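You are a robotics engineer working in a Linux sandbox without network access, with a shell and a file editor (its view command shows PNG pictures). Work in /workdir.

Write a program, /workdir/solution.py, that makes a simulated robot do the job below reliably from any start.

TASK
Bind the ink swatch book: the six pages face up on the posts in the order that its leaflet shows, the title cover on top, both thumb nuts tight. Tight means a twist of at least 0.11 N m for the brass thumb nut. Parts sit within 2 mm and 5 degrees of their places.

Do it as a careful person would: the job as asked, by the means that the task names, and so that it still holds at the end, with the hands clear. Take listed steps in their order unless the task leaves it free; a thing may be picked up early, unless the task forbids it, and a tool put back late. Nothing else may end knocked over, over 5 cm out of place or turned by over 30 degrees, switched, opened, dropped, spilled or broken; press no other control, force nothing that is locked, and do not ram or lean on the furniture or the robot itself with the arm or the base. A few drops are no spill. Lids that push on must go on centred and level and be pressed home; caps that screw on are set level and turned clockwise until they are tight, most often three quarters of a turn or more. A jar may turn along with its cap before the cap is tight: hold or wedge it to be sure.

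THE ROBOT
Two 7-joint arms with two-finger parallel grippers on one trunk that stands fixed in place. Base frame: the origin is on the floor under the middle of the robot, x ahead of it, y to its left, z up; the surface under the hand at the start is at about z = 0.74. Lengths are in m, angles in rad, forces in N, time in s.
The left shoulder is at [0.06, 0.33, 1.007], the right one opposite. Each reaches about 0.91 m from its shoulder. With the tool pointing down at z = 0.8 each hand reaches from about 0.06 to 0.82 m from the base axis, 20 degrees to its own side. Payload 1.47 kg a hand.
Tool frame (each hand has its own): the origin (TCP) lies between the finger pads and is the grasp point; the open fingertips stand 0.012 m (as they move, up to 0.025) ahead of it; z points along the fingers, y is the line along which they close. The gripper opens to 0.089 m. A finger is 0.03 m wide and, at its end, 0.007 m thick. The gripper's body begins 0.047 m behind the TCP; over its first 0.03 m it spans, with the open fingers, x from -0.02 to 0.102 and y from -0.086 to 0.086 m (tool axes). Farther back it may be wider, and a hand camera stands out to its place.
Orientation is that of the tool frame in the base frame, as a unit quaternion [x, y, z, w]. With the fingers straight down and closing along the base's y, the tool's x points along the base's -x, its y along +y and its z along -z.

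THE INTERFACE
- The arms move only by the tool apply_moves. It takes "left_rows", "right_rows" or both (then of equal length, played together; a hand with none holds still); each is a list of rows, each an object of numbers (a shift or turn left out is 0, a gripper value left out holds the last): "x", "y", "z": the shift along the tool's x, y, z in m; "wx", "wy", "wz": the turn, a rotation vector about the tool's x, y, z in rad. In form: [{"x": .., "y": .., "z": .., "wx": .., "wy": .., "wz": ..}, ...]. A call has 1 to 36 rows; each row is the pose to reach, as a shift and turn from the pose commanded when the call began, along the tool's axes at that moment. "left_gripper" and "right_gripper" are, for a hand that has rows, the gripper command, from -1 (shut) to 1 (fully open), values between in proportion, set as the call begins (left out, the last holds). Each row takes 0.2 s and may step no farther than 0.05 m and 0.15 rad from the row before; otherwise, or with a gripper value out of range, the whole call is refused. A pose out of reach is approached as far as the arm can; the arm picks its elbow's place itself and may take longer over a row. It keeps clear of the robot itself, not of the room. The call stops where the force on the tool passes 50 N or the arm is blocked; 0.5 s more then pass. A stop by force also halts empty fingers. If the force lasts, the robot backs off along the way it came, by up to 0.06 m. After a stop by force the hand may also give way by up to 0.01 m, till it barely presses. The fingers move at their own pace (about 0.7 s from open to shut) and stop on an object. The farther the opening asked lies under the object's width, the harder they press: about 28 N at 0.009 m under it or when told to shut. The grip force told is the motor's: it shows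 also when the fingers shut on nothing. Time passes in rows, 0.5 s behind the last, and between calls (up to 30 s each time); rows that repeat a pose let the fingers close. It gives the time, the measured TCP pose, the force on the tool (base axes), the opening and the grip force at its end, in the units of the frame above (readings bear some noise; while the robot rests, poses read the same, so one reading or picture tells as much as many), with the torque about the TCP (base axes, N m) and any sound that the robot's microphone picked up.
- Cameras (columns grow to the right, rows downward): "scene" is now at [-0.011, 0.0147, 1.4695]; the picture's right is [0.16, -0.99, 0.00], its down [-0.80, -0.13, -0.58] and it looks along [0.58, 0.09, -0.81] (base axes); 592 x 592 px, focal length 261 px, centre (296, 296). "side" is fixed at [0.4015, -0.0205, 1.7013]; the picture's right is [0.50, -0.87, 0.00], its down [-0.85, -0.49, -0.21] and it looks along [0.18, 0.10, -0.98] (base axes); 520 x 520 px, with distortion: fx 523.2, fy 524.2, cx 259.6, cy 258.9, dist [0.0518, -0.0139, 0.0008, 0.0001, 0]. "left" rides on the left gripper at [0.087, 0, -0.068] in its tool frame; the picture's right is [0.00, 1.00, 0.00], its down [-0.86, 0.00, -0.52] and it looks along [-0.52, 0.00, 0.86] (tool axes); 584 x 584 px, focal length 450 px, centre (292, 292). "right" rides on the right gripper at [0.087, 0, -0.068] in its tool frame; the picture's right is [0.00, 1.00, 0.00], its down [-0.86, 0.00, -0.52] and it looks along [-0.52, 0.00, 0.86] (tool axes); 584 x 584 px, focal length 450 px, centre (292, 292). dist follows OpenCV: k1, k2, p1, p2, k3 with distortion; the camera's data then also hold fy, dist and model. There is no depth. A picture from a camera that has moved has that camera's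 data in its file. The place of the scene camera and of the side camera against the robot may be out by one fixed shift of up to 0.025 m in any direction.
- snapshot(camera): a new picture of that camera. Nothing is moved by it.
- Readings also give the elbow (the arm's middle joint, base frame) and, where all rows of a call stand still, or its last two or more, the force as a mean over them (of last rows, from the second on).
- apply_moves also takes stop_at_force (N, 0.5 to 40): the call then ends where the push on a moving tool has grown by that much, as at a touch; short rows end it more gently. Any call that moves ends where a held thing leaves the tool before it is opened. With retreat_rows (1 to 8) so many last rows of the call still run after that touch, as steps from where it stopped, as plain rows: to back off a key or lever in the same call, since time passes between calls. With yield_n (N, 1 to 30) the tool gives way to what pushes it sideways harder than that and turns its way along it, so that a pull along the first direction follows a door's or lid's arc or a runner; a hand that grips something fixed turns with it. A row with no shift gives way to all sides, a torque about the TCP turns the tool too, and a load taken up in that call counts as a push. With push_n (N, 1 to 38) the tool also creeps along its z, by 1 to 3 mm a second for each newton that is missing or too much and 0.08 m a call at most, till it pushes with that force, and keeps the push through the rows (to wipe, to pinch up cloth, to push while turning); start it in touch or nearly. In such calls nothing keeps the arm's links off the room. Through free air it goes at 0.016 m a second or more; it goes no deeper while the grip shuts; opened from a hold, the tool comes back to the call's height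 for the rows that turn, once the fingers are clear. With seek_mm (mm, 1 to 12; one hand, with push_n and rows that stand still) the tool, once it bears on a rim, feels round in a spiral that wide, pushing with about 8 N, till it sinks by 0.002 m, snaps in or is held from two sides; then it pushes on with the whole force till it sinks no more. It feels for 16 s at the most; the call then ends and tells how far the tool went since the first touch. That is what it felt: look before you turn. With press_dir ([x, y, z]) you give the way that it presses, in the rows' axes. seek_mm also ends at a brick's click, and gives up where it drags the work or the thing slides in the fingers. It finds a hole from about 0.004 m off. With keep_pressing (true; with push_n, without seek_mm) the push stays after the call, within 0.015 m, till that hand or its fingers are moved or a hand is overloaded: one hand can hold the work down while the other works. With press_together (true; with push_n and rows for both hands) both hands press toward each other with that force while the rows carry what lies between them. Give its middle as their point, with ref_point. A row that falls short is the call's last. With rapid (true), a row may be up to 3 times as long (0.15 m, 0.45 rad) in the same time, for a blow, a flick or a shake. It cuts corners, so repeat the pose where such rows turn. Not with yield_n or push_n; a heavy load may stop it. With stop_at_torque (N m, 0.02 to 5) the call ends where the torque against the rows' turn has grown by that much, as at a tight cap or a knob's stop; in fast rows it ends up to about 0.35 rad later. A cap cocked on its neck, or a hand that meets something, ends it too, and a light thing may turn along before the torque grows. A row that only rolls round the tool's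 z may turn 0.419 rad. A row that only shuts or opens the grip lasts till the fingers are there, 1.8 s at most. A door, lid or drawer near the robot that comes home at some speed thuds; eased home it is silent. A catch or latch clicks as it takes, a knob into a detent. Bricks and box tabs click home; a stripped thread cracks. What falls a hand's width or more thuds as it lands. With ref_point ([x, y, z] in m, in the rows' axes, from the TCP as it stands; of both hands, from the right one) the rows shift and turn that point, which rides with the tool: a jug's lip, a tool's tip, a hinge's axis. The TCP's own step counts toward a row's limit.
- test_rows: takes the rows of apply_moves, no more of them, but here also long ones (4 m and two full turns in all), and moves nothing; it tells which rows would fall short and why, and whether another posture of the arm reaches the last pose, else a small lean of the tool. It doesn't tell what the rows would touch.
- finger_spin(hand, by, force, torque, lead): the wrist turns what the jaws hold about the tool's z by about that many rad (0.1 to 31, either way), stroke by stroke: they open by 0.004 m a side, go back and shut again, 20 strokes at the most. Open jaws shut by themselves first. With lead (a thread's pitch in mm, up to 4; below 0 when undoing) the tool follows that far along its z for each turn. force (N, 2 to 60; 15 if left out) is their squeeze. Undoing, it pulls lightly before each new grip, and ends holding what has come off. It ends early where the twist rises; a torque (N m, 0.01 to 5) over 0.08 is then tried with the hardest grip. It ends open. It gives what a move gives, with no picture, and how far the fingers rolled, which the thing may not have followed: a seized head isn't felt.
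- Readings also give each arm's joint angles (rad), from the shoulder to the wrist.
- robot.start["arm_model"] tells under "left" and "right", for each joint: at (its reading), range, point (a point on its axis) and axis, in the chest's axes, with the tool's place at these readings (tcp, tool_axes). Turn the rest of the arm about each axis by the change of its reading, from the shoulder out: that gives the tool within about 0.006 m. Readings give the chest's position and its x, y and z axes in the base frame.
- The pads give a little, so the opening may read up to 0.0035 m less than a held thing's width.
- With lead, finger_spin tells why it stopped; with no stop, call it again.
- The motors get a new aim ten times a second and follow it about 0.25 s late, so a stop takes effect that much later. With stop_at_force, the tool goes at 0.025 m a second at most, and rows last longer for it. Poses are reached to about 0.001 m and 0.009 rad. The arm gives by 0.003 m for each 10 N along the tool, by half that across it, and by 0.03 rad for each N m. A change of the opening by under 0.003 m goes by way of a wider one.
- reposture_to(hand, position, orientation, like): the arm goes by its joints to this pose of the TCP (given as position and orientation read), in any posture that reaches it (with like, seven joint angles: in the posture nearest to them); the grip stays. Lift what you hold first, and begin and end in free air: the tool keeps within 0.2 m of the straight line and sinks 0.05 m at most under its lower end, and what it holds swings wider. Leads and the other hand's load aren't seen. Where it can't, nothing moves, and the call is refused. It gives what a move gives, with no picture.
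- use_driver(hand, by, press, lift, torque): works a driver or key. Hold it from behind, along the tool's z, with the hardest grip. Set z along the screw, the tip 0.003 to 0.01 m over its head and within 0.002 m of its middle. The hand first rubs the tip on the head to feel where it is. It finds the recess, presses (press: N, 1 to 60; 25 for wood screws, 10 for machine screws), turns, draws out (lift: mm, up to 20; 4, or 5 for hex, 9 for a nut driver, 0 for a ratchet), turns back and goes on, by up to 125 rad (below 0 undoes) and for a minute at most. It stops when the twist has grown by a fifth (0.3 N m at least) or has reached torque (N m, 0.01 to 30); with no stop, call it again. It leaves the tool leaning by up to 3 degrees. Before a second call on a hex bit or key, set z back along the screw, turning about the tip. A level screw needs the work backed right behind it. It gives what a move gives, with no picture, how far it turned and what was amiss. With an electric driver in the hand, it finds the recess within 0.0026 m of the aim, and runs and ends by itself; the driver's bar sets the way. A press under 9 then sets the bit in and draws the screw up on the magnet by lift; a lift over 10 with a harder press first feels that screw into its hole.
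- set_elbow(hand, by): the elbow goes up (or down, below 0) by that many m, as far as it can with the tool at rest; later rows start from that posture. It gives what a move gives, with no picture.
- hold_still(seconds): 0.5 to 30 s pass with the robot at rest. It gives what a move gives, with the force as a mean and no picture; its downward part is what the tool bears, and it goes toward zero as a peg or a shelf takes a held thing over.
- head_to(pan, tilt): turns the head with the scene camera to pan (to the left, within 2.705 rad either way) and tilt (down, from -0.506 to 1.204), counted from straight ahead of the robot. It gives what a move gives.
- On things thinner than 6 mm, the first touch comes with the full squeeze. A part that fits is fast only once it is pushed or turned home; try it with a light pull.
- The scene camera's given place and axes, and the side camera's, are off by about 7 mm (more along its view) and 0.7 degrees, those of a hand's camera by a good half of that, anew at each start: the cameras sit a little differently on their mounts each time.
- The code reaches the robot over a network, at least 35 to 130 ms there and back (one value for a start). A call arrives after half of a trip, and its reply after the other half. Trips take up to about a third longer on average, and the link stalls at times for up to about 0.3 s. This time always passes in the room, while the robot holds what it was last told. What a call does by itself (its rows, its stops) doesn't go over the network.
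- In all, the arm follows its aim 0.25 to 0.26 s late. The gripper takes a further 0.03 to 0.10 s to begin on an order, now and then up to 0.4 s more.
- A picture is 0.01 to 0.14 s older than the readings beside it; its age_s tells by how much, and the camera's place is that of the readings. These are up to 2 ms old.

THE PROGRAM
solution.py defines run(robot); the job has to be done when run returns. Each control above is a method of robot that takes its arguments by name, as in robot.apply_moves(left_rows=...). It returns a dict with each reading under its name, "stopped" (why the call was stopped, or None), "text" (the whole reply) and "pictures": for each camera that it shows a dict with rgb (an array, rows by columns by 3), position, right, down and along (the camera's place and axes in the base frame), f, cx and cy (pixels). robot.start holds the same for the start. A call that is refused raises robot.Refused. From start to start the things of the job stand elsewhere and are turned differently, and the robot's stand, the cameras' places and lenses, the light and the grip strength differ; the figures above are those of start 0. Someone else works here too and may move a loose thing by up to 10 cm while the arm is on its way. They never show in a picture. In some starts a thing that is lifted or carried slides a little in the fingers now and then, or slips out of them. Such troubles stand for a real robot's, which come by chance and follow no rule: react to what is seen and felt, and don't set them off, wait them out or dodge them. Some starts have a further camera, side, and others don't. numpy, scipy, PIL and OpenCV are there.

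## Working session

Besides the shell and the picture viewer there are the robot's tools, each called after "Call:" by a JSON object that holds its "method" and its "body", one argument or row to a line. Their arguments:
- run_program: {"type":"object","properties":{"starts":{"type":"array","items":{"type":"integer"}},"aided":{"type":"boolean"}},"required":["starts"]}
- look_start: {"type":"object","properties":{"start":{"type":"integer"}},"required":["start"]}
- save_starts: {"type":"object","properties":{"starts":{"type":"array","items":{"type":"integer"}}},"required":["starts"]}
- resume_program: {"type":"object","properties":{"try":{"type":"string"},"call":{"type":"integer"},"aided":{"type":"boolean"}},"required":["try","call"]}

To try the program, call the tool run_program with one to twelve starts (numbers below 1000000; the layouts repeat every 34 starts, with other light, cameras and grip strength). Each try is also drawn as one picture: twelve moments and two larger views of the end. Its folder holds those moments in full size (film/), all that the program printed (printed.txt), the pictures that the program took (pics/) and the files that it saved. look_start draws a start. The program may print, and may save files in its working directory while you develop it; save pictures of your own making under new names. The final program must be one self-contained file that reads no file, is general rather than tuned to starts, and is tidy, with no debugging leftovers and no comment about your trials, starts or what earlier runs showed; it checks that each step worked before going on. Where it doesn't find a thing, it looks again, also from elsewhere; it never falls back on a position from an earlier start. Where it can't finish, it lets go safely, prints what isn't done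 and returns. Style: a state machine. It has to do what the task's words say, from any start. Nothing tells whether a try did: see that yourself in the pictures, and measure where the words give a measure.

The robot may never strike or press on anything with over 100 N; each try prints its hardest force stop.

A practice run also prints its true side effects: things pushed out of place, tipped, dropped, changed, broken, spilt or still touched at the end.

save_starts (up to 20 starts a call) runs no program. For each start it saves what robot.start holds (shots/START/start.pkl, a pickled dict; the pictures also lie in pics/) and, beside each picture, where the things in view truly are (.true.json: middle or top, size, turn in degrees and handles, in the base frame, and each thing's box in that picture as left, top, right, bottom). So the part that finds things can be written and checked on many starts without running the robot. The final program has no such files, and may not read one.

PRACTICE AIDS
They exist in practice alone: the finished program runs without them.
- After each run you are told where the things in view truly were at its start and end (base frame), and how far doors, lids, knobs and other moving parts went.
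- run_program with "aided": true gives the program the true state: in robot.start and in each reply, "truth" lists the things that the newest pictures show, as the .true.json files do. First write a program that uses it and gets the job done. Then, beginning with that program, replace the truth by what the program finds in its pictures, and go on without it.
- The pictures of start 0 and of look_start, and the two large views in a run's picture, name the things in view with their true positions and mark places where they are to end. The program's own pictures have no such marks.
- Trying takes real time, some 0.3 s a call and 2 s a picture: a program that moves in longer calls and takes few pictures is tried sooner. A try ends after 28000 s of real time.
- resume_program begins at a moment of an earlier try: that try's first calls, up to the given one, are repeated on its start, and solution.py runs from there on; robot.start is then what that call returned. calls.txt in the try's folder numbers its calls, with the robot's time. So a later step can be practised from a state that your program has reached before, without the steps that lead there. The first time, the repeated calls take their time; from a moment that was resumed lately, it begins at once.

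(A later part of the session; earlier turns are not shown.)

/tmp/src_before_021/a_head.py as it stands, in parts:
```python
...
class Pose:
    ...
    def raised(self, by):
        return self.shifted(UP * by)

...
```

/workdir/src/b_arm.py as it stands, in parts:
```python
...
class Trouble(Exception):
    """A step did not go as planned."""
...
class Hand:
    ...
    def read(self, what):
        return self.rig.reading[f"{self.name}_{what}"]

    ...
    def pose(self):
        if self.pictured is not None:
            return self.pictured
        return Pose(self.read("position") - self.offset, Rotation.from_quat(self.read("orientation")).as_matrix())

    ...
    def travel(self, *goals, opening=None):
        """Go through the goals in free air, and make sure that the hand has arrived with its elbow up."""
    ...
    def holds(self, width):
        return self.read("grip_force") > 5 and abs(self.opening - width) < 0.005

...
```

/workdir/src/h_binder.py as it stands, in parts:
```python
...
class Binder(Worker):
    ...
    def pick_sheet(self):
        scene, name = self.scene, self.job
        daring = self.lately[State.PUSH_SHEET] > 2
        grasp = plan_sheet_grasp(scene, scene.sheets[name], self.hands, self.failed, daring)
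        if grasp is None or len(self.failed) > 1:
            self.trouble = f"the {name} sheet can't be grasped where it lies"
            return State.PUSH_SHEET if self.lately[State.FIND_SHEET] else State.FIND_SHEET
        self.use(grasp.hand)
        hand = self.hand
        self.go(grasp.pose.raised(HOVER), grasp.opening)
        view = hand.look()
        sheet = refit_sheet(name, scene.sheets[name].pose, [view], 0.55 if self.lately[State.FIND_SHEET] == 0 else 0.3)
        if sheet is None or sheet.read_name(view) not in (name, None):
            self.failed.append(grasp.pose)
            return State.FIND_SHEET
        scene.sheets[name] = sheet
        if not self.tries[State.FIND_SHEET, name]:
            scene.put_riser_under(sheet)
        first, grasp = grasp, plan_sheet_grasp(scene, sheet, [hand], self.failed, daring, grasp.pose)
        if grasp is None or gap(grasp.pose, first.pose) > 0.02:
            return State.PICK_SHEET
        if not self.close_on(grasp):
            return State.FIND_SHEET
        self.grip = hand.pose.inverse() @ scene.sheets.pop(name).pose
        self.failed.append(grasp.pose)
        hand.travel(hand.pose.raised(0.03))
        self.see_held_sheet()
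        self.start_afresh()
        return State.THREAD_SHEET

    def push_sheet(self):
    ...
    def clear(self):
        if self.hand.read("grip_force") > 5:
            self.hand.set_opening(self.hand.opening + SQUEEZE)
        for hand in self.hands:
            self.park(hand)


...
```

```bash
cd /workdir && awk 'NR>=969' runs/020_start237/log.txt | grep -v "brass_spots\|LOOK" | cut -c1-215 | sed -e 's/ el\[[^]]*\] q\[[^]]*\]//' | head -110
```

```text
    c518 t939 apply_ r n7 [ 457.1 -149.5  824.3] y60 p-0 r-0 o88.4 g0 F[ 0.  -0.2 -0.9] gripper=1.0 
    c520 t943 apply_ r n17 [ 458.2 -151.5  825.4] y180 p-0 r0 o88.4 g0 F[-0.5  0.1 -0.5] gripper=1.0 
    c522 t948 apply_ r n17 [ 455.4 -149.4  826.3] y-60 p-0 r-0 o88.4 g0 F[0.2 0.3 0. ] gripper=1.0 
      measure_nut 1.3s: [ 452.7 -152.7  751. ] tilt90.5 az91 s0.89/1.00 T[ 452. -153.  750.] yaw0.0 tilt90 T[617.   2. 778.] yaw-126.0 tilt0
PICK_NUT 1 t948 c523 real1605
      plan_nut_grasp 1.6s: right [ 452.4 -139.2  770.2] y-89 p10 r0 open30 touchFalse then -70
    c524 t952 apply_ r n7 [ 451.2 -138.4  806.1] y-89 p10 r-0 o29.8 g0 F[-0.5 -0.4  0.5] gripper=-0.33 
      best_nut 0.0s: [ 452.8 -152.7  751. ] tilt90.5 az91 s0.90/1.00 T[ 452. -153.  750.] yaw0.0 tilt90 T[617.   2. 778.] yaw-126.0 tilt0
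    c526 t954 apply_ r n2 [ 454.5 -138.6  787.6] y-89 p10 r-0 o29.8 g0 F[-0.2 -0.1 -0.1]  
    c527 t956 apply_ r n10 [ 451.8 -139.3  769.1] y-89 p10 r-0 o29.8 g0 F[-0.1  0.   0. ] t_force=3.5 
    c528 t957 apply_ r n1 [ 451.8 -139.2  769.3] y-89 p10 r-0 o19.7 g28 F[-0.9  0.3  0.1] gripper=-0.82 
      best_nut 0.0s: [ 451.6 -153.3  751. ] tilt90.5 az91 s0.97/0.69 T[ 451. -153.  750.] yaw1.0 tilt90 T[617.   2. 778.] yaw-126.0 tilt0
    c530 t958 apply_ r n2 [ 449.9 -139.3  799.1] y-89 p10 r-0 o19.7 g27 F[-0.6  0.  -0.7]  
LAY_NUT_DOWN 1 t958 c530 real1618
    c531 t962 apply_ r n15 [ 678.  -107.3  793.4] y-90 p-70 r0 o19.7 g28 F[-0.3 -0.3 -0.5]  
    c532 t963 set_el r n0 [ 678.1 -107.4  793.8] y-90 p-70 r0 o19.7 g28 F[0.9 0.2 0.3] by=0.03 
    c533 t966 apply_ r n13 [ 677.  -107.   777.5] y-90 p-70 r-0 o19.7 g28 F[-0.1  1.5  0.6] t_force=3.5 STOP stopped in row 13 (right hand): the force on the tool changed
    c534 t967 apply_ r n1 [ 677.  -107.   777.4] y-90 p-70 r-0 o32.1 g0 F[ 0.6 -0.1  1.2] gripper=-0.28 
    c535 t968 apply_ r n2 [ 676.5 -107.1  814.5] y-90 p-70 r-0 o32.1 g0 F[ 0.5  0.4 -0.4]  
FIND_NUT 1 t968 c535 real1634
    c536 t969 apply_ r n2 [ 678.  -107.1  849.6] y-90 p-70 r-0 o32.1 g0 F[-0.7  0.   0.6]  
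    c537 t974 apply_ r n21 [676.6 -95.5 848.6] y117 p17 r-9 o88.7 g0 F[ 1.5  0.9 -0.1] gripper=1.0 
    c538 t976 apply_ r n10 [675.  -92.3 836.7] y60 p0 r-0 o88.7 g0 F[-0.3  1.2 -1.5]  
    c540 t980 apply_ r n17 [677.8 -92.  838.7] y180 p0 r-0 o88.7 g0 F[-0.5  0.1  0.2] gripper=1.0 
    c542 t985 apply_ r n17 [676.2 -89.8 837.3] y-60 p-0 r-0 o88.7 g0 F[-0.4 -0.3 -0.9] gripper=1.0 
      measure_nut 1.3s: [677.3 -91.3 760. ] tilt2.7 az158 s0.93/1.00 T[677. -90. 757.] yaw8.0 tilt0 T[617.   2. 778.] yaw-126.0 tilt0
PICK_NUT 1 t985 c543 real1654
      plan_nut_grasp 1.0s: right [677.3 -91.3 780.3] y-60 p-0 r0 open30 touchFalse then None
    c544 t988 apply_ r n2 [677.3 -91.6 814.9] y-60 p-0 r0 o29.4 g0 F[ 0.1 -0.2  0.5] gripper=-0.33 
      best_nut 0.0s: [677.2 -91.3 760. ] tilt0.0 az-172 s0.77/1.00 T[677. -90. 757.] yaw8.0 tilt0 T[617.   2. 778.] yaw-126.0 tilt0
    c546 t990 apply_ r n2 [676.3 -91.7 797.6] y-60 p-0 r-0 o29.4 g0 F[0.6 0.  0.2]  
    c547 t992 apply_ r n10 [677.2 -91.  781.5] y-60 p0 r0 o29.4 g0 F[ 0.1 -0.2  0.4] t_force=3.5 
    c548 t993 apply_ r n1 [677.2 -91.  781.5] y-60 p0 r0 o20.1 g27 F[0.4 0.4 0.5] gripper=-0.82 
      best_nut 0.0s: [677.1 -91.6 760. ] tilt0.0 az-81 s0.73/0.71 T[677. -90. 758.] yaw8.0 tilt0 T[617.   2. 778.] yaw-126.0 tilt0
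    c550 t995 apply_ r n2 [676.9 -90.4 810.2] y-60 p0 r0 o20.1 g28 F[-0.2 -1.6 -0.1]  
SET_NUT 1 t995 c550 real1667
    c551 t996 apply_ r n5 [622.4 -56.9 824.5] y-60 p0 r0 o20.1 g28 F[0.3 0.5 0.1]  
    c552 t998 apply_ r n1 [622.4 -58.  825.6] y-60 p0 r0 o27.4 g0 F[-0.9 -0.1  0.2] gripper=-0.37 
RECOVER 1 t998 c552 real1671 !! dropped on purpose
    c553 t999 apply_ r n2 [621.2 -58.3 857.7] y-60 p0 r0 o27.4 g0 F[0.1 0.5 0.5]  
CHOOSE 1 t999 c553 real1672
FIND_NUT 1 t999 c553 real1672
    c554 t1004 apply_ r n20 [623.8 -57.8 854.3] y145 p0 r0 o88.5 g0 F[ 0.2  0.4 -0.4] gripper=1.0 
    c555 t1007 apply_ r n12 [621.6 -58.5 857.7] y60 p-0 r0 o88.5 g0 F[ 0.7  0.4 -0.4]  
    c557 t1011 apply_ r n17 [623.6 -58.4 857.6] y180 p-0 r-0 o88.5 g0 F[-0.1  0.1 -0.4] gripper=1.0 
    c559 t1015 apply_ r n17 [622.  -57.1 857.7] y-60 p0 r-0 o88.5 g0 F[-0.7 -0.2 -1. ] gripper=1.0 
      measure_nut 1.2s: [626.  -55.4 783.3] tilt42.2 az36 s0.87/1.00 T[625. -55. 781.] yaw2.0 tilt43 T[617.   2. 778.] yaw-126.0 tilt0
PICK_NUT 1 t1015 c560 real1689
      plan_nut_grasp 2.1s: left [634.1 -49.5 804.6] y-144 p-0 r0 open30 touchFalse then -40
    c561 t1022 apply_ r n17 [ 561.2 -408.9  969.5] y180 p0 r-0 o88.5 g0 F[ 0.2  0.9 -0.1]  
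    c562 t1026 apply_ l n13 [599.1 -19.1 864.1] y-90 p-0 r0 o88.8 g0 F[0.8 0.1 0.4] gripper=1.0 
    c564 t1029 apply_ l n13 [604.8 -31.2 872.9] y180 p-5 r0 o88.8 g0 F[ 0.  -0.4 -0.4] gripper=1.0 
      measure_cover: [600.9 -31.  756.2] yaw-89.7 tilt0.0 s0.71 T[600. -30. 767.] yaw-90.0 tilt0
    c566 t1031 apply_ l n6 [632.2 -49.2 838.9] y-143 p0 r-0 o30.4 g0 F[-0.8  0.1 -0.3] gripper=-0.33 
      best_nut 0.0s: [625.7 -55.5 783.3] tilt42.2 az36 s0.57/1.00 T[625. -55. 781.] yaw2.0 tilt43 T[617.   2. 778.] yaw-126.0 tilt0
    c568 t1032 apply_ l n2 [635.3 -49.3 822.9] y-144 p-0 r0 o30.4 g0 F[-0.5 -0.7  0.2]  
    c569 t1035 apply_ l n11 [634.3 -49.3 805.2] y-144 p-0 r-0 o30.4 g0 F[-0.1 -0.2  0.9] t_force=3.5 
    c570 t1036 apply_ l n1 [634.3 -49.3 805.1] y-144 p-0 r-0 o20.2 g28 F[ 0.4 -0.3 -0.5] gripper=-0.82 
      best_nut 0.0s: [625.8 -56.2 783.3] tilt42.2 az36 s0.80/0.74 T[625. -56. 781.] yaw0.0 tilt43 T[617.   2. 778.] yaw-126.0 tilt0
    c572 t1037 apply_ l n2 [633.7 -49.  834.8] y-144 p-0 r-0 o20.2 g27 F[-1.4 -0.2 -1.4]  
LAY_NUT_DOWN 1 t1037 c572 real1715
    c573 t1042 apply_ l n21 [457.7 185.3 787.6] y90 p-40 r-0 o20.2 g27 F[ 0.7 -0.7  0. ]  
    c574 t1043 set_el l n0 [457.7 185.1 787.7] y90 p-40 r-0 o20.2 g28 F[-0.2  0.3  0.4] by=0.02 
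    c575 t1046 apply_ l n13 [454.9 183.  772.2] y90 p-40 r-0 o20.2 g28 F[-0.3  0.2 -0.2] t_force=3.5 STOP stopped in row 9 (left hand): the force on the tool changed by a
    c576 t1046 apply_ l n1 [454.8 183.  772.2] y90 p-40 r-0 o31.5 g0 F[-0.1  0.  -0.8] gripper=-0.28 
    c577 t1047 apply_ l n2 [451.6 184.1 806.2] y90 p-40 r-0 o31.5 g0 F[-0.5 -0.7 -0.2]  
FIND_NUT 1 t1047 c577 real1730
    c578 t1048 apply_ l n2 [453.6 183.1 831.9] y90 p-40 r-0 o31.5 g0 F[-0.5  0.1  0.5]  
    c579 t1051 apply_ l n9 [455.1 175.9 827.5] y60 p-0 r-0 o88.6 g0 F[-0.8  0.5 -0.7] gripper=1.0 
    c581 t1055 apply_ l n17 [455.9 177.  825.2] y180 p0 r-0 o88.6 g0 F[0.1 0.8 0.1] gripper=1.0 
    c583 t1059 apply_ l n17 [453.8 178.8 826.1] y-60 p0 r0 o88.6 g0 F[-0.3  0.8 -0.3] gripper=1.0 
      measure_nut 1.7s: [455.  177.7 748.1] tilt1.3 az114 s0.88/1.00 T[455. 178. 745.] yaw-121.0 tilt0 T[617.   2. 778.] yaw-126.0 tilt0
PICK_NUT 1 t1059 c584 real1745
      plan_nut_grasp 1.0s: left [455.  177.7 767.4] y-60 p-0 r0 open30 touchFalse then None
    c585 t1062 apply_ l n2 [452.6 177.2 802.7] y-60 p-0 r-0 o29.4 g0 F[-1.4 -0.8 -0.4] gripper=-0.33 
      best_nut 0.0s: [455.2 177.8 748.1] tilt0.0 az-68 s0.91/1.00 T[455. 178. 745.] yaw-121.0 tilt0 T[617.   2. 778.] yaw-126.0 tilt0
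    c587 t1064 apply_ l n2 [455.  179.8 784.5] y-60 p-0 r-0 o29.4 g0 F[-1.1 -0.4 -0.1]  
    c588 t1066 apply_ l n10 [457.9 175.6 767.2] y-60 p0 r0 o29.4 g0 F[0.1 0.1 0.5] t_force=3.5 
    c589 t1067 apply_ l n1 [457.8 175.6 767. ] y-60 p0 r0 o19.4 g28 F[-0.1 -0.3  0.4] gripper=-0.82 
      best_nut 0.0s: [457.  178.5 748.1] tilt0.0 az-68 s0.88/0.66 T[456. 179. 746.] yaw-120.0 tilt0 T[617.   2. 778.] yaw-126.0 tilt0
    c591 t1068 apply_ l n2 [458.2 177.1 797.9] y-60 p0 r0 o19.4 g28 F[ 0.   0.8 -0.6]  
SET_NUT 1 t1068 c591 real1757
    c592 t1071 apply_ l n11 [618.8 -67.3 818.9] y-75 p0 r0 o19.4 g28 F[ 0.2 -0.3 -0.1]  
      best_nut 0.0s: [619.1 -64.7 800. ] tilt0.2 az-176 s0.86/0.66 T[618. -64. 797.] yaw-134.0 tilt0 T[617.   2. 778.] yaw-126.0 tilt0
      see_held_nut: grip [ 3.2  0.4 18.9] axis [  -0.6    0.5 -100. ]
    c594 t1072 apply_ l n2 [618.3 -64.9 813.4] y-75 p0 r-0 o19.4 g28 F[0.  0.  1.2]  
      best_nut 0.0s: [617.9 -61.7 794.4] tilt0.3 az-5 s0.92/0.66 T[617. -61. 792.] yaw-134.0 tilt1 T[617.   2. 778.] yaw-126.0 tilt0
      see_held_nut: grip [ 3.2  0.4 18.9] axis [  -0.6    0.5 -100. ]
    c596 t1073 apply_ l n2 [618.8 -67.2 812.5] y-75 p0 r0 o19.4 g28 F[0.3 0.5 0.5]  
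      best_nut 0.0s: [618.4 -64.  793.6] tilt0.2 az173 s0.92/0.66 T[618. -63. 791.] yaw-134.0 tilt0 T[617.   2. 778.] yaw-126.0 tilt0
      see_held_nut: grip [ 3.2  0.4 18.9] axis [  -0.6    0.5 -100. ]
    c598 t1074 apply_ l n2 [617.5 -66.  811.3] y-75 p0 r0 o19.4 g28 F[-0.3 -0.1  0.3]  
      best_nut 0.0s: [617.4 -63.  792.4] tilt0.2 az171 s0.85/0.66 T[617. -62. 790.] yaw-135.0 tilt0 T[617.   2. 778.] yaw-126.0 tilt0
      see_held_nut: grip [ 3.2  0.4 18.9] axis [  -0.6    0.5 -100. ]
    c600 t1076 apply_ l n9 [618.3 -66.2 804.4] y-75 p0 r-0 o19.4 g28 F[0.2 0.1 0.8] t_force=3.5 STOP stopped in row 9 (left hand): the force on the tool changed by as much as
      best_nut 0.0s: [617.8 -63.2 785.4] tilt0.3 az-2 s0.92/0.66 T[617. -62. 783.] yaw-134.0 tilt0 T[617.   2. 778.] yaw-126.0 tilt0
      see_held_nut: grip [ 3.2  0.4 18.9] axis [  -0.6    0.5 -100. ]
    c602 t1078 apply_ l n1 [618.2 -66.2 804.3] y-75 p0 r-0 o31.5 g0 F[-0.3  0.8 -0.6] gripper=-0.28 
    c603 t1079 apply_ l n2 [619.2 -66.8 841.3] y-75 p0 r-0 o31.5 g0 F[ 0.   0.9 -0.5]  
SPIN_NUT 1 t1079 c603 real1782
    c604 t1083 apply_ l n20 [617.6 -62.7 825.8] y145 p-0 r0 o29.5 g0 F[0.5 0.  0.3] gripper=-0.33 
      best_nut 0.1s: [617.6 -63.3 786.2] tilt0.1 az-115 s0.97/1.00 T[617. -62. 783.] yaw-134.0 tilt0 T[617.   2. 778.] yaw-126.0 tilt0
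    c606 t1086 apply_ l n9 [618.1 -63.  805.9] y145 p-0 r0 o29.5 g0 F[ 0.2  0.3 -0.7] t_force=4 
    c607 t1145 finger l n0 [617.3 -61.4 803.6] y-36 p1 r-1 o30.9 g0 F[-0.4 -0.2 -0.2] by=31.0 force=15 torque=0.16 lead=0.8 
      >> fingers rolled: 18.85 | strokes: 7 [-0.02, -0.01, -0.01]
    c608 t1146 apply_ l n2 [616.7 -62.9 823.3] y-36 p1 r-1 o30.9 g0 F[-0.6 -0.6 -0.1]  
CHOOSE 1 t1146 c608 real1940
SPIN_NUT 1 t1146 c608 real1940
    c609 t1151 apply_ l n22 [617.8 -60.6 826.8] y123 p-0 r0 o30.9 g0 F[-0.1 -0.4 -0.1] gripper=-0.33 
    c610 t1152 apply_ l n4 [617.2 -63.6 827.8] y144 p0 r-0 o30.9 g0 F[ 0.  -0.2  0.3]  
```

```bash
cd /workdir && grep -n "RECOVER" runs/020_start237/log.txt | cut -c1-170; n=$(grep -n "PICK_NUT 0" runs/020_start237/log.txt | head -1 | cut -d: -f1); awk -v n=$n 'NR>=n' runs/020_start237/log.txt | grep -v "brass_spots\|LOOK" | cut -c1-200 | sed -e 's/ el\[[^]]*\] q\[[^]]*\]//' | grep -B9 -A3 "left the tool\|not seen" | head -80
```

```text
89:RECOVER black t86 c48 real112 !! dropped on purpose
330:RECOVER blue t233 c171 real343 !! dropped on purpose
397:RECOVER teal t302 c206 real452 !! dropped on purpose
453:RECOVER green t345 c235 real523 !! dropped on purpose
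476:RECOVER green t366 c247 real551 !! stopped in row 7 (right hand): the held thing left the tool; the commanded pose is now the measured one
682:RECOVER 0 t506 c355 real790 !! dropped on purpose
713:RECOVER 0 t531 c371 real831 !! dropped on purpose
750:RECOVER 0 t569 c392 real890 !! stopped in row 3 (left hand): the held thing left the tool; the commanded pose is now the measured one
792:RECOVER 0 t612 c416 real952 !! stopped in row 3 (right hand): the held thing left the tool; the commanded pose is now the measured one
906:RECOVER 1 t855 c482 real1484 !! dropped on purpose
1029:RECOVER 1 t998 c552 real1671 !! dropped on purpose
      measure_cover: [601.2 -31.2 756.2] yaw-90.2 tilt0.0 s0.87 T[601. -30. 767.] yaw-90.0 tilt0
    c385 t563 apply_ l n2 [599.  -18.4 834.8] y180 p-0 r0 o29.7 g0 F[ 0.3 -0.1  0.3] gripper=-0.33 
      best_nut 0.0s: [598.5 -18.5 780.2] tilt0.0 az-166 s0.96/1.00 T[ 734. -249.  757.] yaw-177.0 tilt0 T[599. -18. 778.] yaw-102.0 tilt0
    c387 t564 apply_ l n2 [599.9 -17.6 818.3] y-180 p-0 r-0 o29.7 g0 F[-0.1  0.  -0.3]  
    c388 t566 apply_ l n10 [597.4 -20.1 801.8] y-180 p-0 r-0 o29.7 g0 F[ 0.1  0.1 -0.3] t_force=3.5 
    c389 t567 apply_ l n1 [597.4 -20.  801.8] y-180 p-0 r-0 o19.7 g28 F[0.4 0.4 0.6] gripper=-0.82 
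      best_nut 0.0s: [598.5 -20.4 780.2] tilt0.0 az-168 s0.89/0.70 T[ 734. -249.  757.] yaw-177.0 tilt0 T[599. -20. 778.] yaw-102.0 tilt0
    c391 t568 apply_ l n2 [595.9 -18.1 831.5] y-180 p-0 r-0 o11.7 g3 F[ 0.1  0.3 -0.4]  
SET_NUT 0 t568 c391 real889
    c392 t569 apply_ l n3 [617.7   1.8 826.2] y-180 p-0 r-0 o7.5 g0 F[ 0.1 -0.4  0. ]  STOP stopped in row 3 (left hand): the held thing left the tool; the
RECOVER 0 t569 c392 real890 !! stopped in row 3 (left hand): the held thing left the tool; the commanded pose is now the measured one
    c393 t570 apply_ l n2 [618.4   1.  856.8] y-180 p-0 r-0 o7.5 g0 F[-0.1  0.5 -0.4]  
CHOOSE 0 t570 c393 real891
FIND_NUT 0 t570 c393 real891
--
      measure_cover: [601.1 -31.2 756.2] yaw-90.1 tilt0.0 s0.97 T[601. -30. 767.] yaw-90.0 tilt0
    c409 t605 apply_ r n2 [595.9 -17.3 835. ] y180 p0 r-0 o30.4 g0 F[ 0.1 -0.8  1.4] gripper=-0.33 
      best_nut 0.0s: [597.9 -18.3 780.6] tilt0.0 az-157 s0.84/1.00 T[ 734. -249.  757.] yaw-177.0 tilt0 T[597. -18. 778.] yaw-100.0 tilt0
    c411 t606 apply_ r n2 [599.1 -18.5 815.8] y-180 p-0 r-0 o30.4 g0 F[ 1.2 -0.5  0.8]  
    c412 t608 apply_ r n10 [599.6 -19.6 801.4] y-180 p-0 r-0 o30.4 g0 F[0.3 0.  0.2] t_force=3.5 
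    c413 t610 apply_ r n1 [599.6 -19.6 801.4] y-180 p-0 r-0 o19.7 g28 F[0.7 0.4 0.1] gripper=-0.82 
      best_nut 0.0s: [597.8 -19.4 780.6] tilt0.0 az-173 s0.85/0.70 T[ 734. -249.  757.] yaw-177.0 tilt0 T[597. -19. 778.] yaw-101.0 tilt0
    c415 t611 apply_ r n2 [600.  -19.  832.1] y180 p-0 r0 o11.6 g2 F[-0.3  0.2  0.5]  
SET_NUT 0 t611 c415 real950
    c416 t612 apply_ r n3 [617.6  -2.5 826.2] y-180 p0 r0 o8.9 g0 F[-0.1 -0.3  0.4]  STOP stopped in row 3 (right hand): the held thing left the tool; the comm
RECOVER 0 t612 c416 real952 !! stopped in row 3 (right hand): the held thing left the tool; the commanded pose is now the measured one
    c417 t613 apply_ r n2 [618.6  -3.8 857. ] y-180 p0 r0 o8.9 g0 F[-0.3 -0.3 -0.1]  
CHOOSE 0 t613 c417 real953
FIND_NUT 0 t613 c417 real953
```

```bash
cd /workdir && python3 - <<'E'
def sub(f,a,b):
    s=open(f).read(); assert s.count(a)==1,(f,a,s.count(a)); open(f,'w').write(s.replace(a,b))
sub('src/h_binder.py','''        hand.travel(hand.pose.raised(0.03))
        self.lately.clear()
''','''        hand.travel(hand.pose.raised(0.03))
        if not hand.holds(self.width):
            raise Trouble("the nut has slipped out of the fingers")
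        self.lately.clear()
''')
E
dev/build.sh dev/ex11.py
```

```text
  2316  13855 118261 solution.py
```

Call:
{"method": "run_program", "body": {
  "starts": [274,290,282,295,301,302,286,293,289,299,284,280],
  "aided": true
}}

```text
start 274: the program ran to its end; ended at 1058 s after 498 calls; force stops 0; side effects: none; picture: runs/021_start274/film.png
truly, at the start (base frame, m): black swatch page middle [0.59, -0.13, 0.761], turned 3.0 degrees; purple swatch page middle [0.59, 0.185, 0.761], turned -2.0 degrees; blue swatch page middle [0.59, -0.215, 0.761], turned 178.0 degrees; teal swatch page middle [0.59, 0.355, 0.761], turned 1.0 degrees; green swatch page middle [0.59, 0.27, 0.761], turned -178.0 degrees; red swatch page middle [0.59, -0.045, 0.761], turned -3.0 degrees; title cover middle [0.71, 0.15, 0.761], turned -93.0 degrees; brass thumb nut middle [0.532, 0.124, 0.757], turned -163.0 degrees; brass thumb nut middle [0.737, 0.294, 0.757], turned -104.0 degrees; post cover middle [0.6, 0.07, 0.767], turned -90.0 degrees; grey project board middle [0.635, 0.07, 0.75], turned -90.0 degrees
truly, at the end (base frame, m): black swatch page middle [0.6, 0.071, 0.756], turned -89.0 degrees; purple swatch page middle [0.6, 0.071, 0.759], turned -89.0 degrees; blue swatch page middle [0.6, 0.071, 0.761], turned -89.0 degrees; teal swatch page middle [0.6, 0.071, 0.764], turned -89.0 degrees; green swatch page middle [0.6, 0.071, 0.766], turned -89.0 degrees; red swatch page middle [0.6, 0.071, 0.768], turned -89.0 degrees; title cover middle [0.6, 0.071, 0.771], turned -89.0 degrees; brass thumb nut middle [0.617, 0.103, 0.778], turned 174.0 degrees; brass thumb nut middle [0.617, 0.039, 0.778], turned -151.0 degrees; address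 label middle [0.575, 0.76, 0.815], turned -90.0 degrees; label feeder middle [0.616, 0.76, 0.777], turned -90.0 degrees; post cover middle [0.6, 0.07, 0.767], turned -89.0 degrees; grey project board middle [0.635, 0.07, 0.75], turned -90.0 degrees

start 290: the program ran to its end; ended at 1283 s after 687 calls; force stops 0; side effects: none; picture: runs/021_start290/film.png
truly, at the start (base frame, m): black swatch page middle [0.59, -0.13, 0.761], turned 3.0 degrees; purple swatch page middle [0.59, 0.185, 0.761], turned -2.0 degrees; blue swatch page middle [0.59, -0.215, 0.761], turned 178.0 degrees; teal swatch page middle [0.59, 0.355, 0.761], turned 1.0 degrees; green swatch page middle [0.59, 0.27, 0.761], turned -178.0 degrees; red swatch page middle [0.59, -0.045, 0.761], turned -3.0 degrees; title cover middle [0.71, 0.15, 0.761], turned -93.0 degrees; brass thumb nut middle [0.486, -0.198, 0.745], turned -102.0 degrees; brass thumb nut middle [0.73, -0.102, 0.757], turned 33.0 degrees; post cover middle [0.6, 0.07, 0.767], turned -90.0 degrees; grey project board middle [0.635, 0.07, 0.75], turned -90.0 degrees
truly, at the end (base frame, m): black swatch page middle [0.6, 0.071, 0.756], turned -90.0 degrees; purple swatch page middle [0.6, 0.071, 0.759], turned -90.0 degrees; blue swatch page middle [0.6, 0.071, 0.761], turned -90.0 degrees; teal swatch page middle [0.6, 0.071, 0.764], turned -89.0 degrees; green swatch page middle [0.6, 0.071, 0.766], turned -90.0 degrees; red swatch page middle [0.6, 0.071, 0.768], turned -90.0 degrees; title cover middle [0.601, 0.071, 0.771], turned -89.0 degrees; brass thumb nut middle [0.618, 0.038, 0.778], turned 77.0 degrees; brass thumb nut middle [0.617, 0.102, 0.778], turned 117.0 degrees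; address label middle [0.575, 0.76, 0.815], turned -90.0 degrees; label feeder middle [0.616, 0.76, 0.777], turned -90.0 degrees; post cover middle [0.6, 0.07, 0.767], turned -89.0 degrees; grey project board middle [0.635, 0.07, 0.75], turned -90.0 degrees

start 282: the program ran to its end; ended at 772 s after 466 calls; force stops 0; side effects: none; picture: runs/021_start282/film.png
truly, at the start (base frame, m): black swatch page middle [0.59, -0.13, 0.761], turned 3.0 degrees; purple swatch page middle [0.59, 0.185, 0.761], turned -2.0 degrees; blue swatch page middle [0.59, -0.215, 0.761], turned 178.0 degrees; teal swatch page middle [0.59, 0.355, 0.761], turned 1.0 degrees; green swatch page middle [0.59, 0.27, 0.761], turned -178.0 degrees; red swatch page middle [0.59, -0.045, 0.761], turned -3.0 degrees; title cover middle [0.71, 0.15, 0.761], turned -93.0 degrees; brass thumb nut middle [0.769, -0.03, 0.748], turned 100.0 degrees; brass thumb nut middle [0.516, 0.056, 0.757], turned -166.0 degrees; post cover middle [0.6, 0.07, 0.767], turned -90.0 degrees; grey project board middle [0.635, 0.07, 0.75], turned -90.0 degrees
truly, at the end (base frame, m): black swatch page middle [0.599, 0.083, 0.758], turned -79.0 degrees; purple swatch page middle [0.6, 0.084, 0.76], turned -80.0 degrees; blue swatch page middle [0.6, 0.084, 0.763], turned -80.0 degrees; teal swatch page middle [0.6, 0.083, 0.765], turned -80.0 degrees; green swatch page middle [0.6, 0.083, 0.768], turned -79.0 degrees; red swatch page middle [0.6, 0.083, 0.77], turned -79.0 degrees; title cover middle [0.649, 0.308, 0.753], turned -90.0 degrees; brass thumb nut middle [0.769, -0.03, 0.748], turned 100.0 degrees; brass thumb nut middle [0.516, 0.056, 0.757], turned -166.0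 degrees; address label middle [0.575, 0.76, 0.815], turned -90.0 degrees; label feeder middle [0.616, 0.76, 0.777], turned -90.0 degrees; post cover middle [0.599, 0.083, 0.769], turned -79.0 degrees; grey project board middle [0.635, 0.07, 0.75], turned -90.0 degrees
Not done (PICK_SHEET was tried too often (last: the title sheet can't be grasped where it lies)). Sheets not bound: title. Nuts not tight: 2.

start 295: the program ran to its end; ended at 1277 s after 567 calls; force stops 0; side effects: none; picture: runs/021_start295/film.png
truly, at the start (base frame, m): black swatch page middle [0.64, -0.13, 0.761], turned 3.0 degrees; purple swatch page middle [0.64, 0.185, 0.761], turned -2.0 degrees; blue swatch page middle [0.64, -0.215, 0.761], turned 178.0 degrees; teal swatch page middle [0.64, 0.355, 0.761], turned 1.0 degrees; green swatch page middle [0.64, 0.27, 0.761], turned -178.0 degrees; red swatch page middle [0.64, -0.045, 0.761], turned -3.0 degrees; title cover middle [0.76, 0.15, 0.761], turned -93.0 degrees; brass thumb nut middle [0.537, -0.196, 0.745], turned 147.0 degrees; brass thumb nut middle [0.515, -0.073, 0.745], turned -74.0 degrees; post cover middle [0.65, 0.07, 0.767], turned -90.0 degrees; grey project board middle [0.685, 0.07, 0.75], turned -90.0 degrees
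truly, at the end (base frame, m): black swatch page middle [0.65, 0.069, 0.756], turned -90.0 degrees; purple swatch page middle [0.65, 0.07, 0.759], turned -90.0 degrees; blue swatch page middle [0.651, 0.07, 0.761], turned -90.0 degrees; teal swatch page middle [0.651, 0.07, 0.764], turned -90.0 degrees; green swatch page middle [0.651, 0.07, 0.766], turned -90.0 degrees; red swatch page middle [0.651, 0.069, 0.768], turned -90.0 degrees; title cover middle [0.651, 0.069, 0.771], turned -90.0 degrees; brass thumb nut middle [0.668, 0.037, 0.778], turned -111.0 degrees; brass thumb nut middle [0.668, 0.101, 0.778], turned 60.0 degrees; address label middle [0.626, 0.76, 0.815], turned -90.0 degrees; label feeder middle [0.666, 0.76, 0.777], turned -90.0 degrees; post cover middle [0.651, 0.069, 0.767], turned -90.0 degrees

start 301: the program ran to its end; ended at 1222 s after 556 calls; force stops 0; side effects: none; picture: runs/021_start301/film.png
truly, at the start (base frame, m): black swatch page middle [0.69, -0.13, 0.761], turned 3.0 degrees; purple swatch page middle [0.69, 0.185, 0.761], turned -2.0 degrees; blue swatch page middle [0.69, -0.215, 0.761], turned 178.0 degrees; teal swatch page middle [0.69, 0.355, 0.761], turned 1.0 degrees; green swatch page middle [0.69, 0.27, 0.761], turned -178.0 degrees; red swatch page middle [0.69, -0.045, 0.761], turned -3.0 degrees; title cover middle [0.81, 0.15, 0.761], turned -93.0 degrees; brass thumb nut middle [0.78, -0.165, 0.757], turned -40.0 degrees; brass thumb nut middle [0.618, -0.227, 0.757], turned -90.0 degrees; post cover middle [0.7, 0.07, 0.767], turned -90.0 degrees; grey project board middle [0.735, 0.07, 0.75], turned -90.0 degrees
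truly, at the end (base frame, m): black swatch page middle [0.7, 0.069, 0.756], turned -90.0 degrees; purple swatch page middle [0.701, 0.069, 0.759], turned -90.0 degrees; blue swatch page middle [0.699, 0.069, 0.761], turned -90.0 degrees; teal swatch page middle [0.7, 0.069, 0.764], turned -90.0 degrees; green swatch page middle [0.699, 0.069, 0.766], turned -90.0 degrees; red swatch page middle [0.7, 0.069, 0.768], turned -90.0 degrees; title cover middle [0.7, 0.069, 0.771], turned -90.0 degrees; brass thumb nut middle [0.717, 0.102, 0.778], turned 15.0 degrees; brass thumb nut middle [0.717, 0.038, 0.778], turned 81.0 degrees; address label middle [0.676, 0.76, 0.815], turned -90.0 degrees; label feeder middle [0.716, 0.76, 0.777], turned -90.0 degrees

start 302: the program ran to its end; ended at 1126 s after 509 calls; force stops 0; side effects: none; picture: runs/021_start302/film.png
truly, at the start (base frame, m): black swatch page middle [0.59, -0.13, 0.761], turned 3.0 degrees; purple swatch page middle [0.59, 0.185, 0.761], turned -2.0 degrees; blue swatch page middle [0.59, -0.215, 0.761], turned 178.0 degrees; teal swatch page middle [0.59, 0.355, 0.761], turned 1.0 degrees; green swatch page middle [0.59, 0.27, 0.761], turned -178.0 degrees; red swatch page middle [0.59, -0.045, 0.761], turned -3.0 degrees; title cover middle [0.71, 0.15, 0.761], turned -93.0 degrees; brass thumb nut middle [0.741, 0.02, 0.757], turned 168.0 degrees; brass thumb nut middle [0.772, 0.139, 0.745], turned -35.0 degrees; post cover middle [0.6, 0.07, 0.767], turned -90.0 degrees; grey project board middle [0.635, 0.07, 0.75], turned -90.0 degrees
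truly, at the end (base frame, m): black swatch page middle [0.599, 0.069, 0.756], turned -89.0 degrees; purple swatch page middle [0.599, 0.071, 0.759], turned -89.0 degrees; blue swatch page middle [0.6, 0.071, 0.761], turned -89.0 degrees; teal swatch page middle [0.6, 0.069, 0.764], turned -89.0 degrees; green swatch page middle [0.6, 0.069, 0.766], turned -89.0 degrees; red swatch page middle [0.6, 0.07, 0.768], turned -90.0 degrees; title cover middle [0.599, 0.07, 0.771], turned -89.0 degrees; brass thumb nut middle [0.617, 0.102, 0.778], turned -170.0 degrees; brass thumb nut middle [0.617, 0.038, 0.778], turned 58.0 degrees; address label middle [0.575, 0.76, 0.815], turned -90.0 degrees; label feeder middle [0.616, 0.76, 0.777], turned -90.0 degrees; post cover middle [0.6, 0.07, 0.767], turned -89.0 degrees; grey project board middle [0.635, 0.07, 0.75], turned -90.0 degrees

start 286: the program ran to its end; ended at 1587 s after 717 calls; force stops 0; side effects: none; picture: runs/021_start286/film.png
truly, at the start (base frame, m): black swatch page middle [0.54, -0.13, 0.761], turned 3.0 degrees; purple swatch page middle [0.54, 0.185, 0.761], turned -2.0 degrees; blue swatch page middle [0.54, -0.215, 0.761], turned 178.0 degrees; teal swatch page middle [0.54, 0.355, 0.761], turned 1.0 degrees; green swatch page middle [0.54, 0.27, 0.761], turned -178.0 degrees; red swatch page middle [0.54, -0.045, 0.761], turned -3.0 degrees; title cover middle [0.66, 0.15, 0.761], turned -93.0 degrees; brass thumb nut middle [0.722, 0.199, 0.745], turned -15.0 degrees; brass thumb nut middle [0.718, -0.022, 0.749], turned 115.0 degrees; post cover middle [0.55, 0.07, 0.767], turned -90.0 degrees; grey project board middle [0.585, 0.07, 0.75], turned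 -90.0 degrees
truly, at the end (base frame, m): black swatch page middle [0.554, 0.069, 0.756], turned -90.0 degrees; purple swatch page middle [0.554, 0.069, 0.759], turned -90.0 degrees; blue swatch page middle [0.554, 0.069, 0.761], turned -90.0 degrees; teal swatch page middle [0.553, 0.068, 0.764], turned -89.0 degrees; green swatch page middle [0.553, 0.069, 0.766], turned -89.0 degrees; red swatch page middle [0.553, 0.069, 0.768], turned -89.0 degrees; title cover middle [0.554, 0.069, 0.771], turned -90.0 degrees; brass thumb nut middle [0.57, 0.101, 0.778], turned -12.0 degrees; brass thumb nut middle [0.57, 0.037, 0.778], turned 90.0 degrees; address label middle [0.525, 0.76, 0.815], turned -90.0 degrees; label feeder middle [0.566, 0.76, 0.777], turned -90.0 degrees; post cover middle [0.553, 0.069, 0.767], turned -90.0 degrees; swatch book leaflet middle [0.866, 0.17, 0.873], turned -87.0 degrees; grey project board middle [0.588, 0.069, 0.75], turned -90.0 degrees

start 293: the program ran to its end; ended at 1227 s after 553 calls; force stops 0; side effects: none; picture: runs/021_start293/film.png
truly, at the start (base frame, m): black swatch page middle [0.59, -0.13, 0.761], turned 3.0 degrees; purple swatch page middle [0.59, 0.185, 0.761], turned -2.0 degrees; blue swatch page middle [0.59, -0.215, 0.761], turned 178.0 degrees; teal swatch page middle [0.59, 0.355, 0.761], turned 1.0 degrees; green swatch page middle [0.59, 0.27, 0.761], turned -178.0 degrees; red swatch page middle [0.59, -0.045, 0.761], turned -3.0 degrees; title cover middle [0.71, 0.15, 0.761], turned -93.0 degrees; brass thumb nut middle [0.683, -0.248, 0.757], turned -121.0 degrees; brass thumb nut middle [0.499, 0.111, 0.75], turned 90.0 degrees; post cover middle [0.6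, 0.07, 0.767], turned -90.0 degrees; grey project board middle [0.635, 0.07, 0.75], turned -90.0 degrees
truly, at the end (base frame, m): black swatch page middle [0.603, 0.069, 0.756], turned -89.0 degrees; purple swatch page middle [0.603, 0.069, 0.759], turned -89.0 degrees; blue swatch page middle [0.603, 0.069, 0.761], turned -89.0 degrees; teal swatch page middle [0.602, 0.069, 0.764], turned -89.0 degrees; green swatch page middle [0.603, 0.07, 0.766], turned -89.0 degrees; red swatch page middle [0.603, 0.07, 0.768], turned -89.0 degrees; title cover middle [0.603, 0.069, 0.771], turned -89.0 degrees; brass thumb nut middle [0.62, 0.037, 0.778], turned 98.0 degrees; brass thumb nut middle [0.619, 0.101, 0.778], turned -16.0 degrees; address label middle [0.576, 0.76, 0.815], turned -90.0 degrees; label feeder middle [0.616, 0.76, 0.777], turned -90.0 degrees; post cover middle [0.602, 0.069, 0.767], turned -89.0 degrees; grey project board middle [0.637, 0.069, 0.75], turned -90.0 degrees

start 289: the program ran to its end; ended at 1239 s after 560 calls; force stops 0; side effects: none; picture: runs/021_start289/film.png
truly, at the start (base frame, m): black swatch page middle [0.54, -0.08, 0.761], turned 3.0 degrees; purple swatch page middle [0.54, 0.235, 0.761], turned -2.0 degrees; blue swatch page middle [0.54, -0.165, 0.761], turned 178.0 degrees; teal swatch page middle [0.54, 0.405, 0.761], turned 1.0 degrees; green swatch page middle [0.54, 0.32, 0.761], turned -178.0 degrees; red swatch page middle [0.54, 0.005, 0.761], turned -3.0 degrees; title cover middle [0.66, 0.2, 0.761], turned -93.0 degrees; brass thumb nut middle [0.489, 0.159, 0.757], turned -70.0 degrees; brass thumb nut middle [0.446, 0.047, 0.745], turned 13.0 degrees; post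 cover middle [0.55, 0.12, 0.767], turned -90.0 degrees; grey project board middle [0.585, 0.12, 0.75], turned -90.0 degrees
truly, at the end (base frame, m): black swatch page middle [0.55, 0.119, 0.756], turned -90.0 degrees; purple swatch page middle [0.55, 0.119, 0.759], turned -90.0 degrees; blue swatch page middle [0.55, 0.119, 0.761], turned -90.0 degrees; teal swatch page middle [0.55, 0.119, 0.764], turned -90.0 degrees; green swatch page middle [0.55, 0.119, 0.766], turned -90.0 degrees; red swatch page middle [0.55, 0.119, 0.768], turned -90.0 degrees; title cover middle [0.55, 0.12, 0.771], turned -90.0 degrees; brass thumb nut middle [0.567, 0.152, 0.778], turned 72.0 degrees; brass thumb nut middle [0.568, 0.088, 0.778], turned 12.0 degrees; address label middle [0.526, 0.81, 0.815], turned -90.0 degrees; label feeder middle [0.566, 0.81, 0.777], turned -90.0 degrees; post cover middle [0.55, 0.12, 0.767], turned -90.0 degrees; grey project board middle [0.585, 0.12, 0.75], turned -90.0 degrees

start 299: the program ran to its end; ended at 1137 s after 529 calls; force stops 0; side effects: none; picture: runs/021_start299/film.png
truly, at the start (base frame, m): black swatch page middle [0.54, -0.08, 0.761], turned 3.0 degrees; purple swatch page middle [0.54, 0.235, 0.761], turned -2.0 degrees; blue swatch page middle [0.54, -0.165, 0.761], turned 178.0 degrees; teal swatch page middle [0.54, 0.405, 0.761], turned 1.0 degrees; green swatch page middle [0.54, 0.32, 0.761], turned -178.0 degrees; red swatch page middle [0.54, 0.005, 0.761], turned -3.0 degrees; title cover middle [0.66, 0.2, 0.761], turned -93.0 degrees; brass thumb nut middle [0.674, 0.037, 0.757], turned -164.0 degrees; brass thumb nut middle [0.49, 0.165, 0.757], turned 24.0 degrees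; post cover middle [0.55, 0.12, 0.767], turned -90.0 degrees; grey project board middle [0.585, 0.12, 0.75], turned -90.0 degrees
truly, at the end (base frame, m): black swatch page middle [0.55, 0.119, 0.756], turned -89.0 degrees; purple swatch page middle [0.55, 0.119, 0.759], turned -89.0 degrees; blue swatch page middle [0.55, 0.119, 0.761], turned -89.0 degrees; teal swatch page middle [0.55, 0.12, 0.764], turned -89.0 degrees; green swatch page middle [0.55, 0.119, 0.766], turned -89.0 degrees; red swatch page middle [0.55, 0.12, 0.768], turned -89.0 degrees; title cover middle [0.55, 0.119, 0.771], turned -89.0 degrees; brass thumb nut middle [0.567, 0.088, 0.778], turned 173.0 degrees; brass thumb nut middle [0.567, 0.152, 0.778], turned -119.0 degrees; address label middle [0.525, 0.81, 0.815], turned -90.0 degrees; label feeder middle [0.566, 0.81, 0.777], turned -90.0 degrees; post cover middle [0.55, 0.12, 0.767], turned -89.0 degrees; grey project board middle [0.585, 0.12, 0.75], turned -90.0 degrees

start 284: the program ran to its end; ended at 1217 s after 579 calls; force stops 0; side effects: none; picture: runs/021_start284/film.png
truly, at the start (base frame, m): black swatch page middle [0.54, -0.23, 0.761], turned 3.0 degrees; purple swatch page middle [0.54, 0.085, 0.761], turned -2.0 degrees; blue swatch page middle [0.54, -0.315, 0.761], turned 178.0 degrees; teal swatch page middle [0.54, 0.255, 0.761], turned 1.0 degrees; green swatch page middle [0.54, 0.17, 0.761], turned -178.0 degrees; red swatch page middle [0.54, -0.145, 0.761], turned -3.0 degrees; title cover middle [0.66, 0.05, 0.761], turned -93.0 degrees; brass thumb nut middle [0.625, -0.134, 0.757], turned 86.0 degrees; brass thumb nut middle [0.453, -0.273, 0.75], turned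 -90.0 degrees; post cover middle [0.55, -0.03, 0.767], turned -90.0 degrees; grey project board middle [0.585, -0.03, 0.75], turned -90.0 degrees
truly, at the end (base frame, m): black swatch page middle [0.55, -0.03, 0.756], turned -89.0 degrees; purple swatch page middle [0.55, -0.03, 0.759], turned -90.0 degrees; blue swatch page middle [0.55, -0.03, 0.761], turned -89.0 degrees; teal swatch page middle [0.55, -0.029, 0.764], turned -89.0 degrees; green swatch page middle [0.55, -0.03, 0.766], turned -89.0 degrees; red swatch page middle [0.55, -0.029, 0.768], turned -89.0 degrees; title cover middle [0.549, -0.029, 0.771], turned -89.0 degrees; brass thumb nut middle [0.567, -0.062, 0.778], turned -45.0 degrees; brass thumb nut middle [0.567, 0.002, 0.778], turned -21.0 degrees; address label middle [0.525, 0.66, 0.815], turned -90.0 degrees; label feeder middle [0.566, 0.66, 0.777], turned -90.0 degrees; post cover middle [0.55, -0.03, 0.767], turned -89.0 degrees; grey project board middle [0.585, -0.03, 0.75], turned -90.0 degrees; swatch book leaflet middle [0.868, 0.068, 0.873], turned -87.0 degrees

start 280: the program ran to its end; ended at 1370 s after 597 calls; force stops 0; side effects: none; picture: runs/021_start280/film.png
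truly, at the start (base frame, m): black swatch page middle [0.59, -0.28, 0.761], turned 3.0 degrees; purple swatch page middle [0.59, 0.035, 0.761], turned -2.0 degrees; blue swatch page middle [0.59, -0.365, 0.761], turned 178.0 degrees; teal swatch page middle [0.59, 0.205, 0.761], turned 1.0 degrees; green swatch page middle [0.59, 0.12, 0.761], turned -178.0 degrees; red swatch page middle [0.59, -0.195, 0.761], turned -3.0 degrees; title cover middle [0.71, 0.0, 0.761], turned -93.0 degrees; brass thumb nut middle [0.667, -0.153, 0.757], turned 91.0 degrees; brass thumb nut middle [0.513, -0.141, 0.757], turned 61.0 degrees; post cover middle [0.6, -0.08, 0.767], turned -90.0 degrees; grey project board middle [0.635, -0.08, 0.75], turned -90.0 degrees
truly, at the end (base frame, m): black swatch page middle [0.6, -0.081, 0.756], turned -89.0 degrees; purple swatch page middle [0.6, -0.081, 0.759], turned -89.0 degrees; blue swatch page middle [0.6, -0.08, 0.761], turned -89.0 degrees; teal swatch page middle [0.6, -0.081, 0.764], turned -89.0 degrees; green swatch page middle [0.6, -0.08, 0.766], turned -89.0 degrees; red swatch page middle [0.6, -0.08, 0.768], turned -89.0 degrees; title cover middle [0.6, -0.081, 0.771], turned -89.0 degrees; brass thumb nut middle [0.617, -0.112, 0.778], turned 34.0 degrees; brass thumb nut middle [0.617, -0.048, 0.778], turned 34.0 degrees; address label middle [0.576, 0.61, 0.815], turned -90.0 degrees; label feeder middle [0.616, 0.61, 0.777], turned -90.0 degrees; post cover middle [0.6, -0.08, 0.767], turned -89.0 degrees; grey project board middle [0.635, -0.08, 0.75], turned -90.0 degrees
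```

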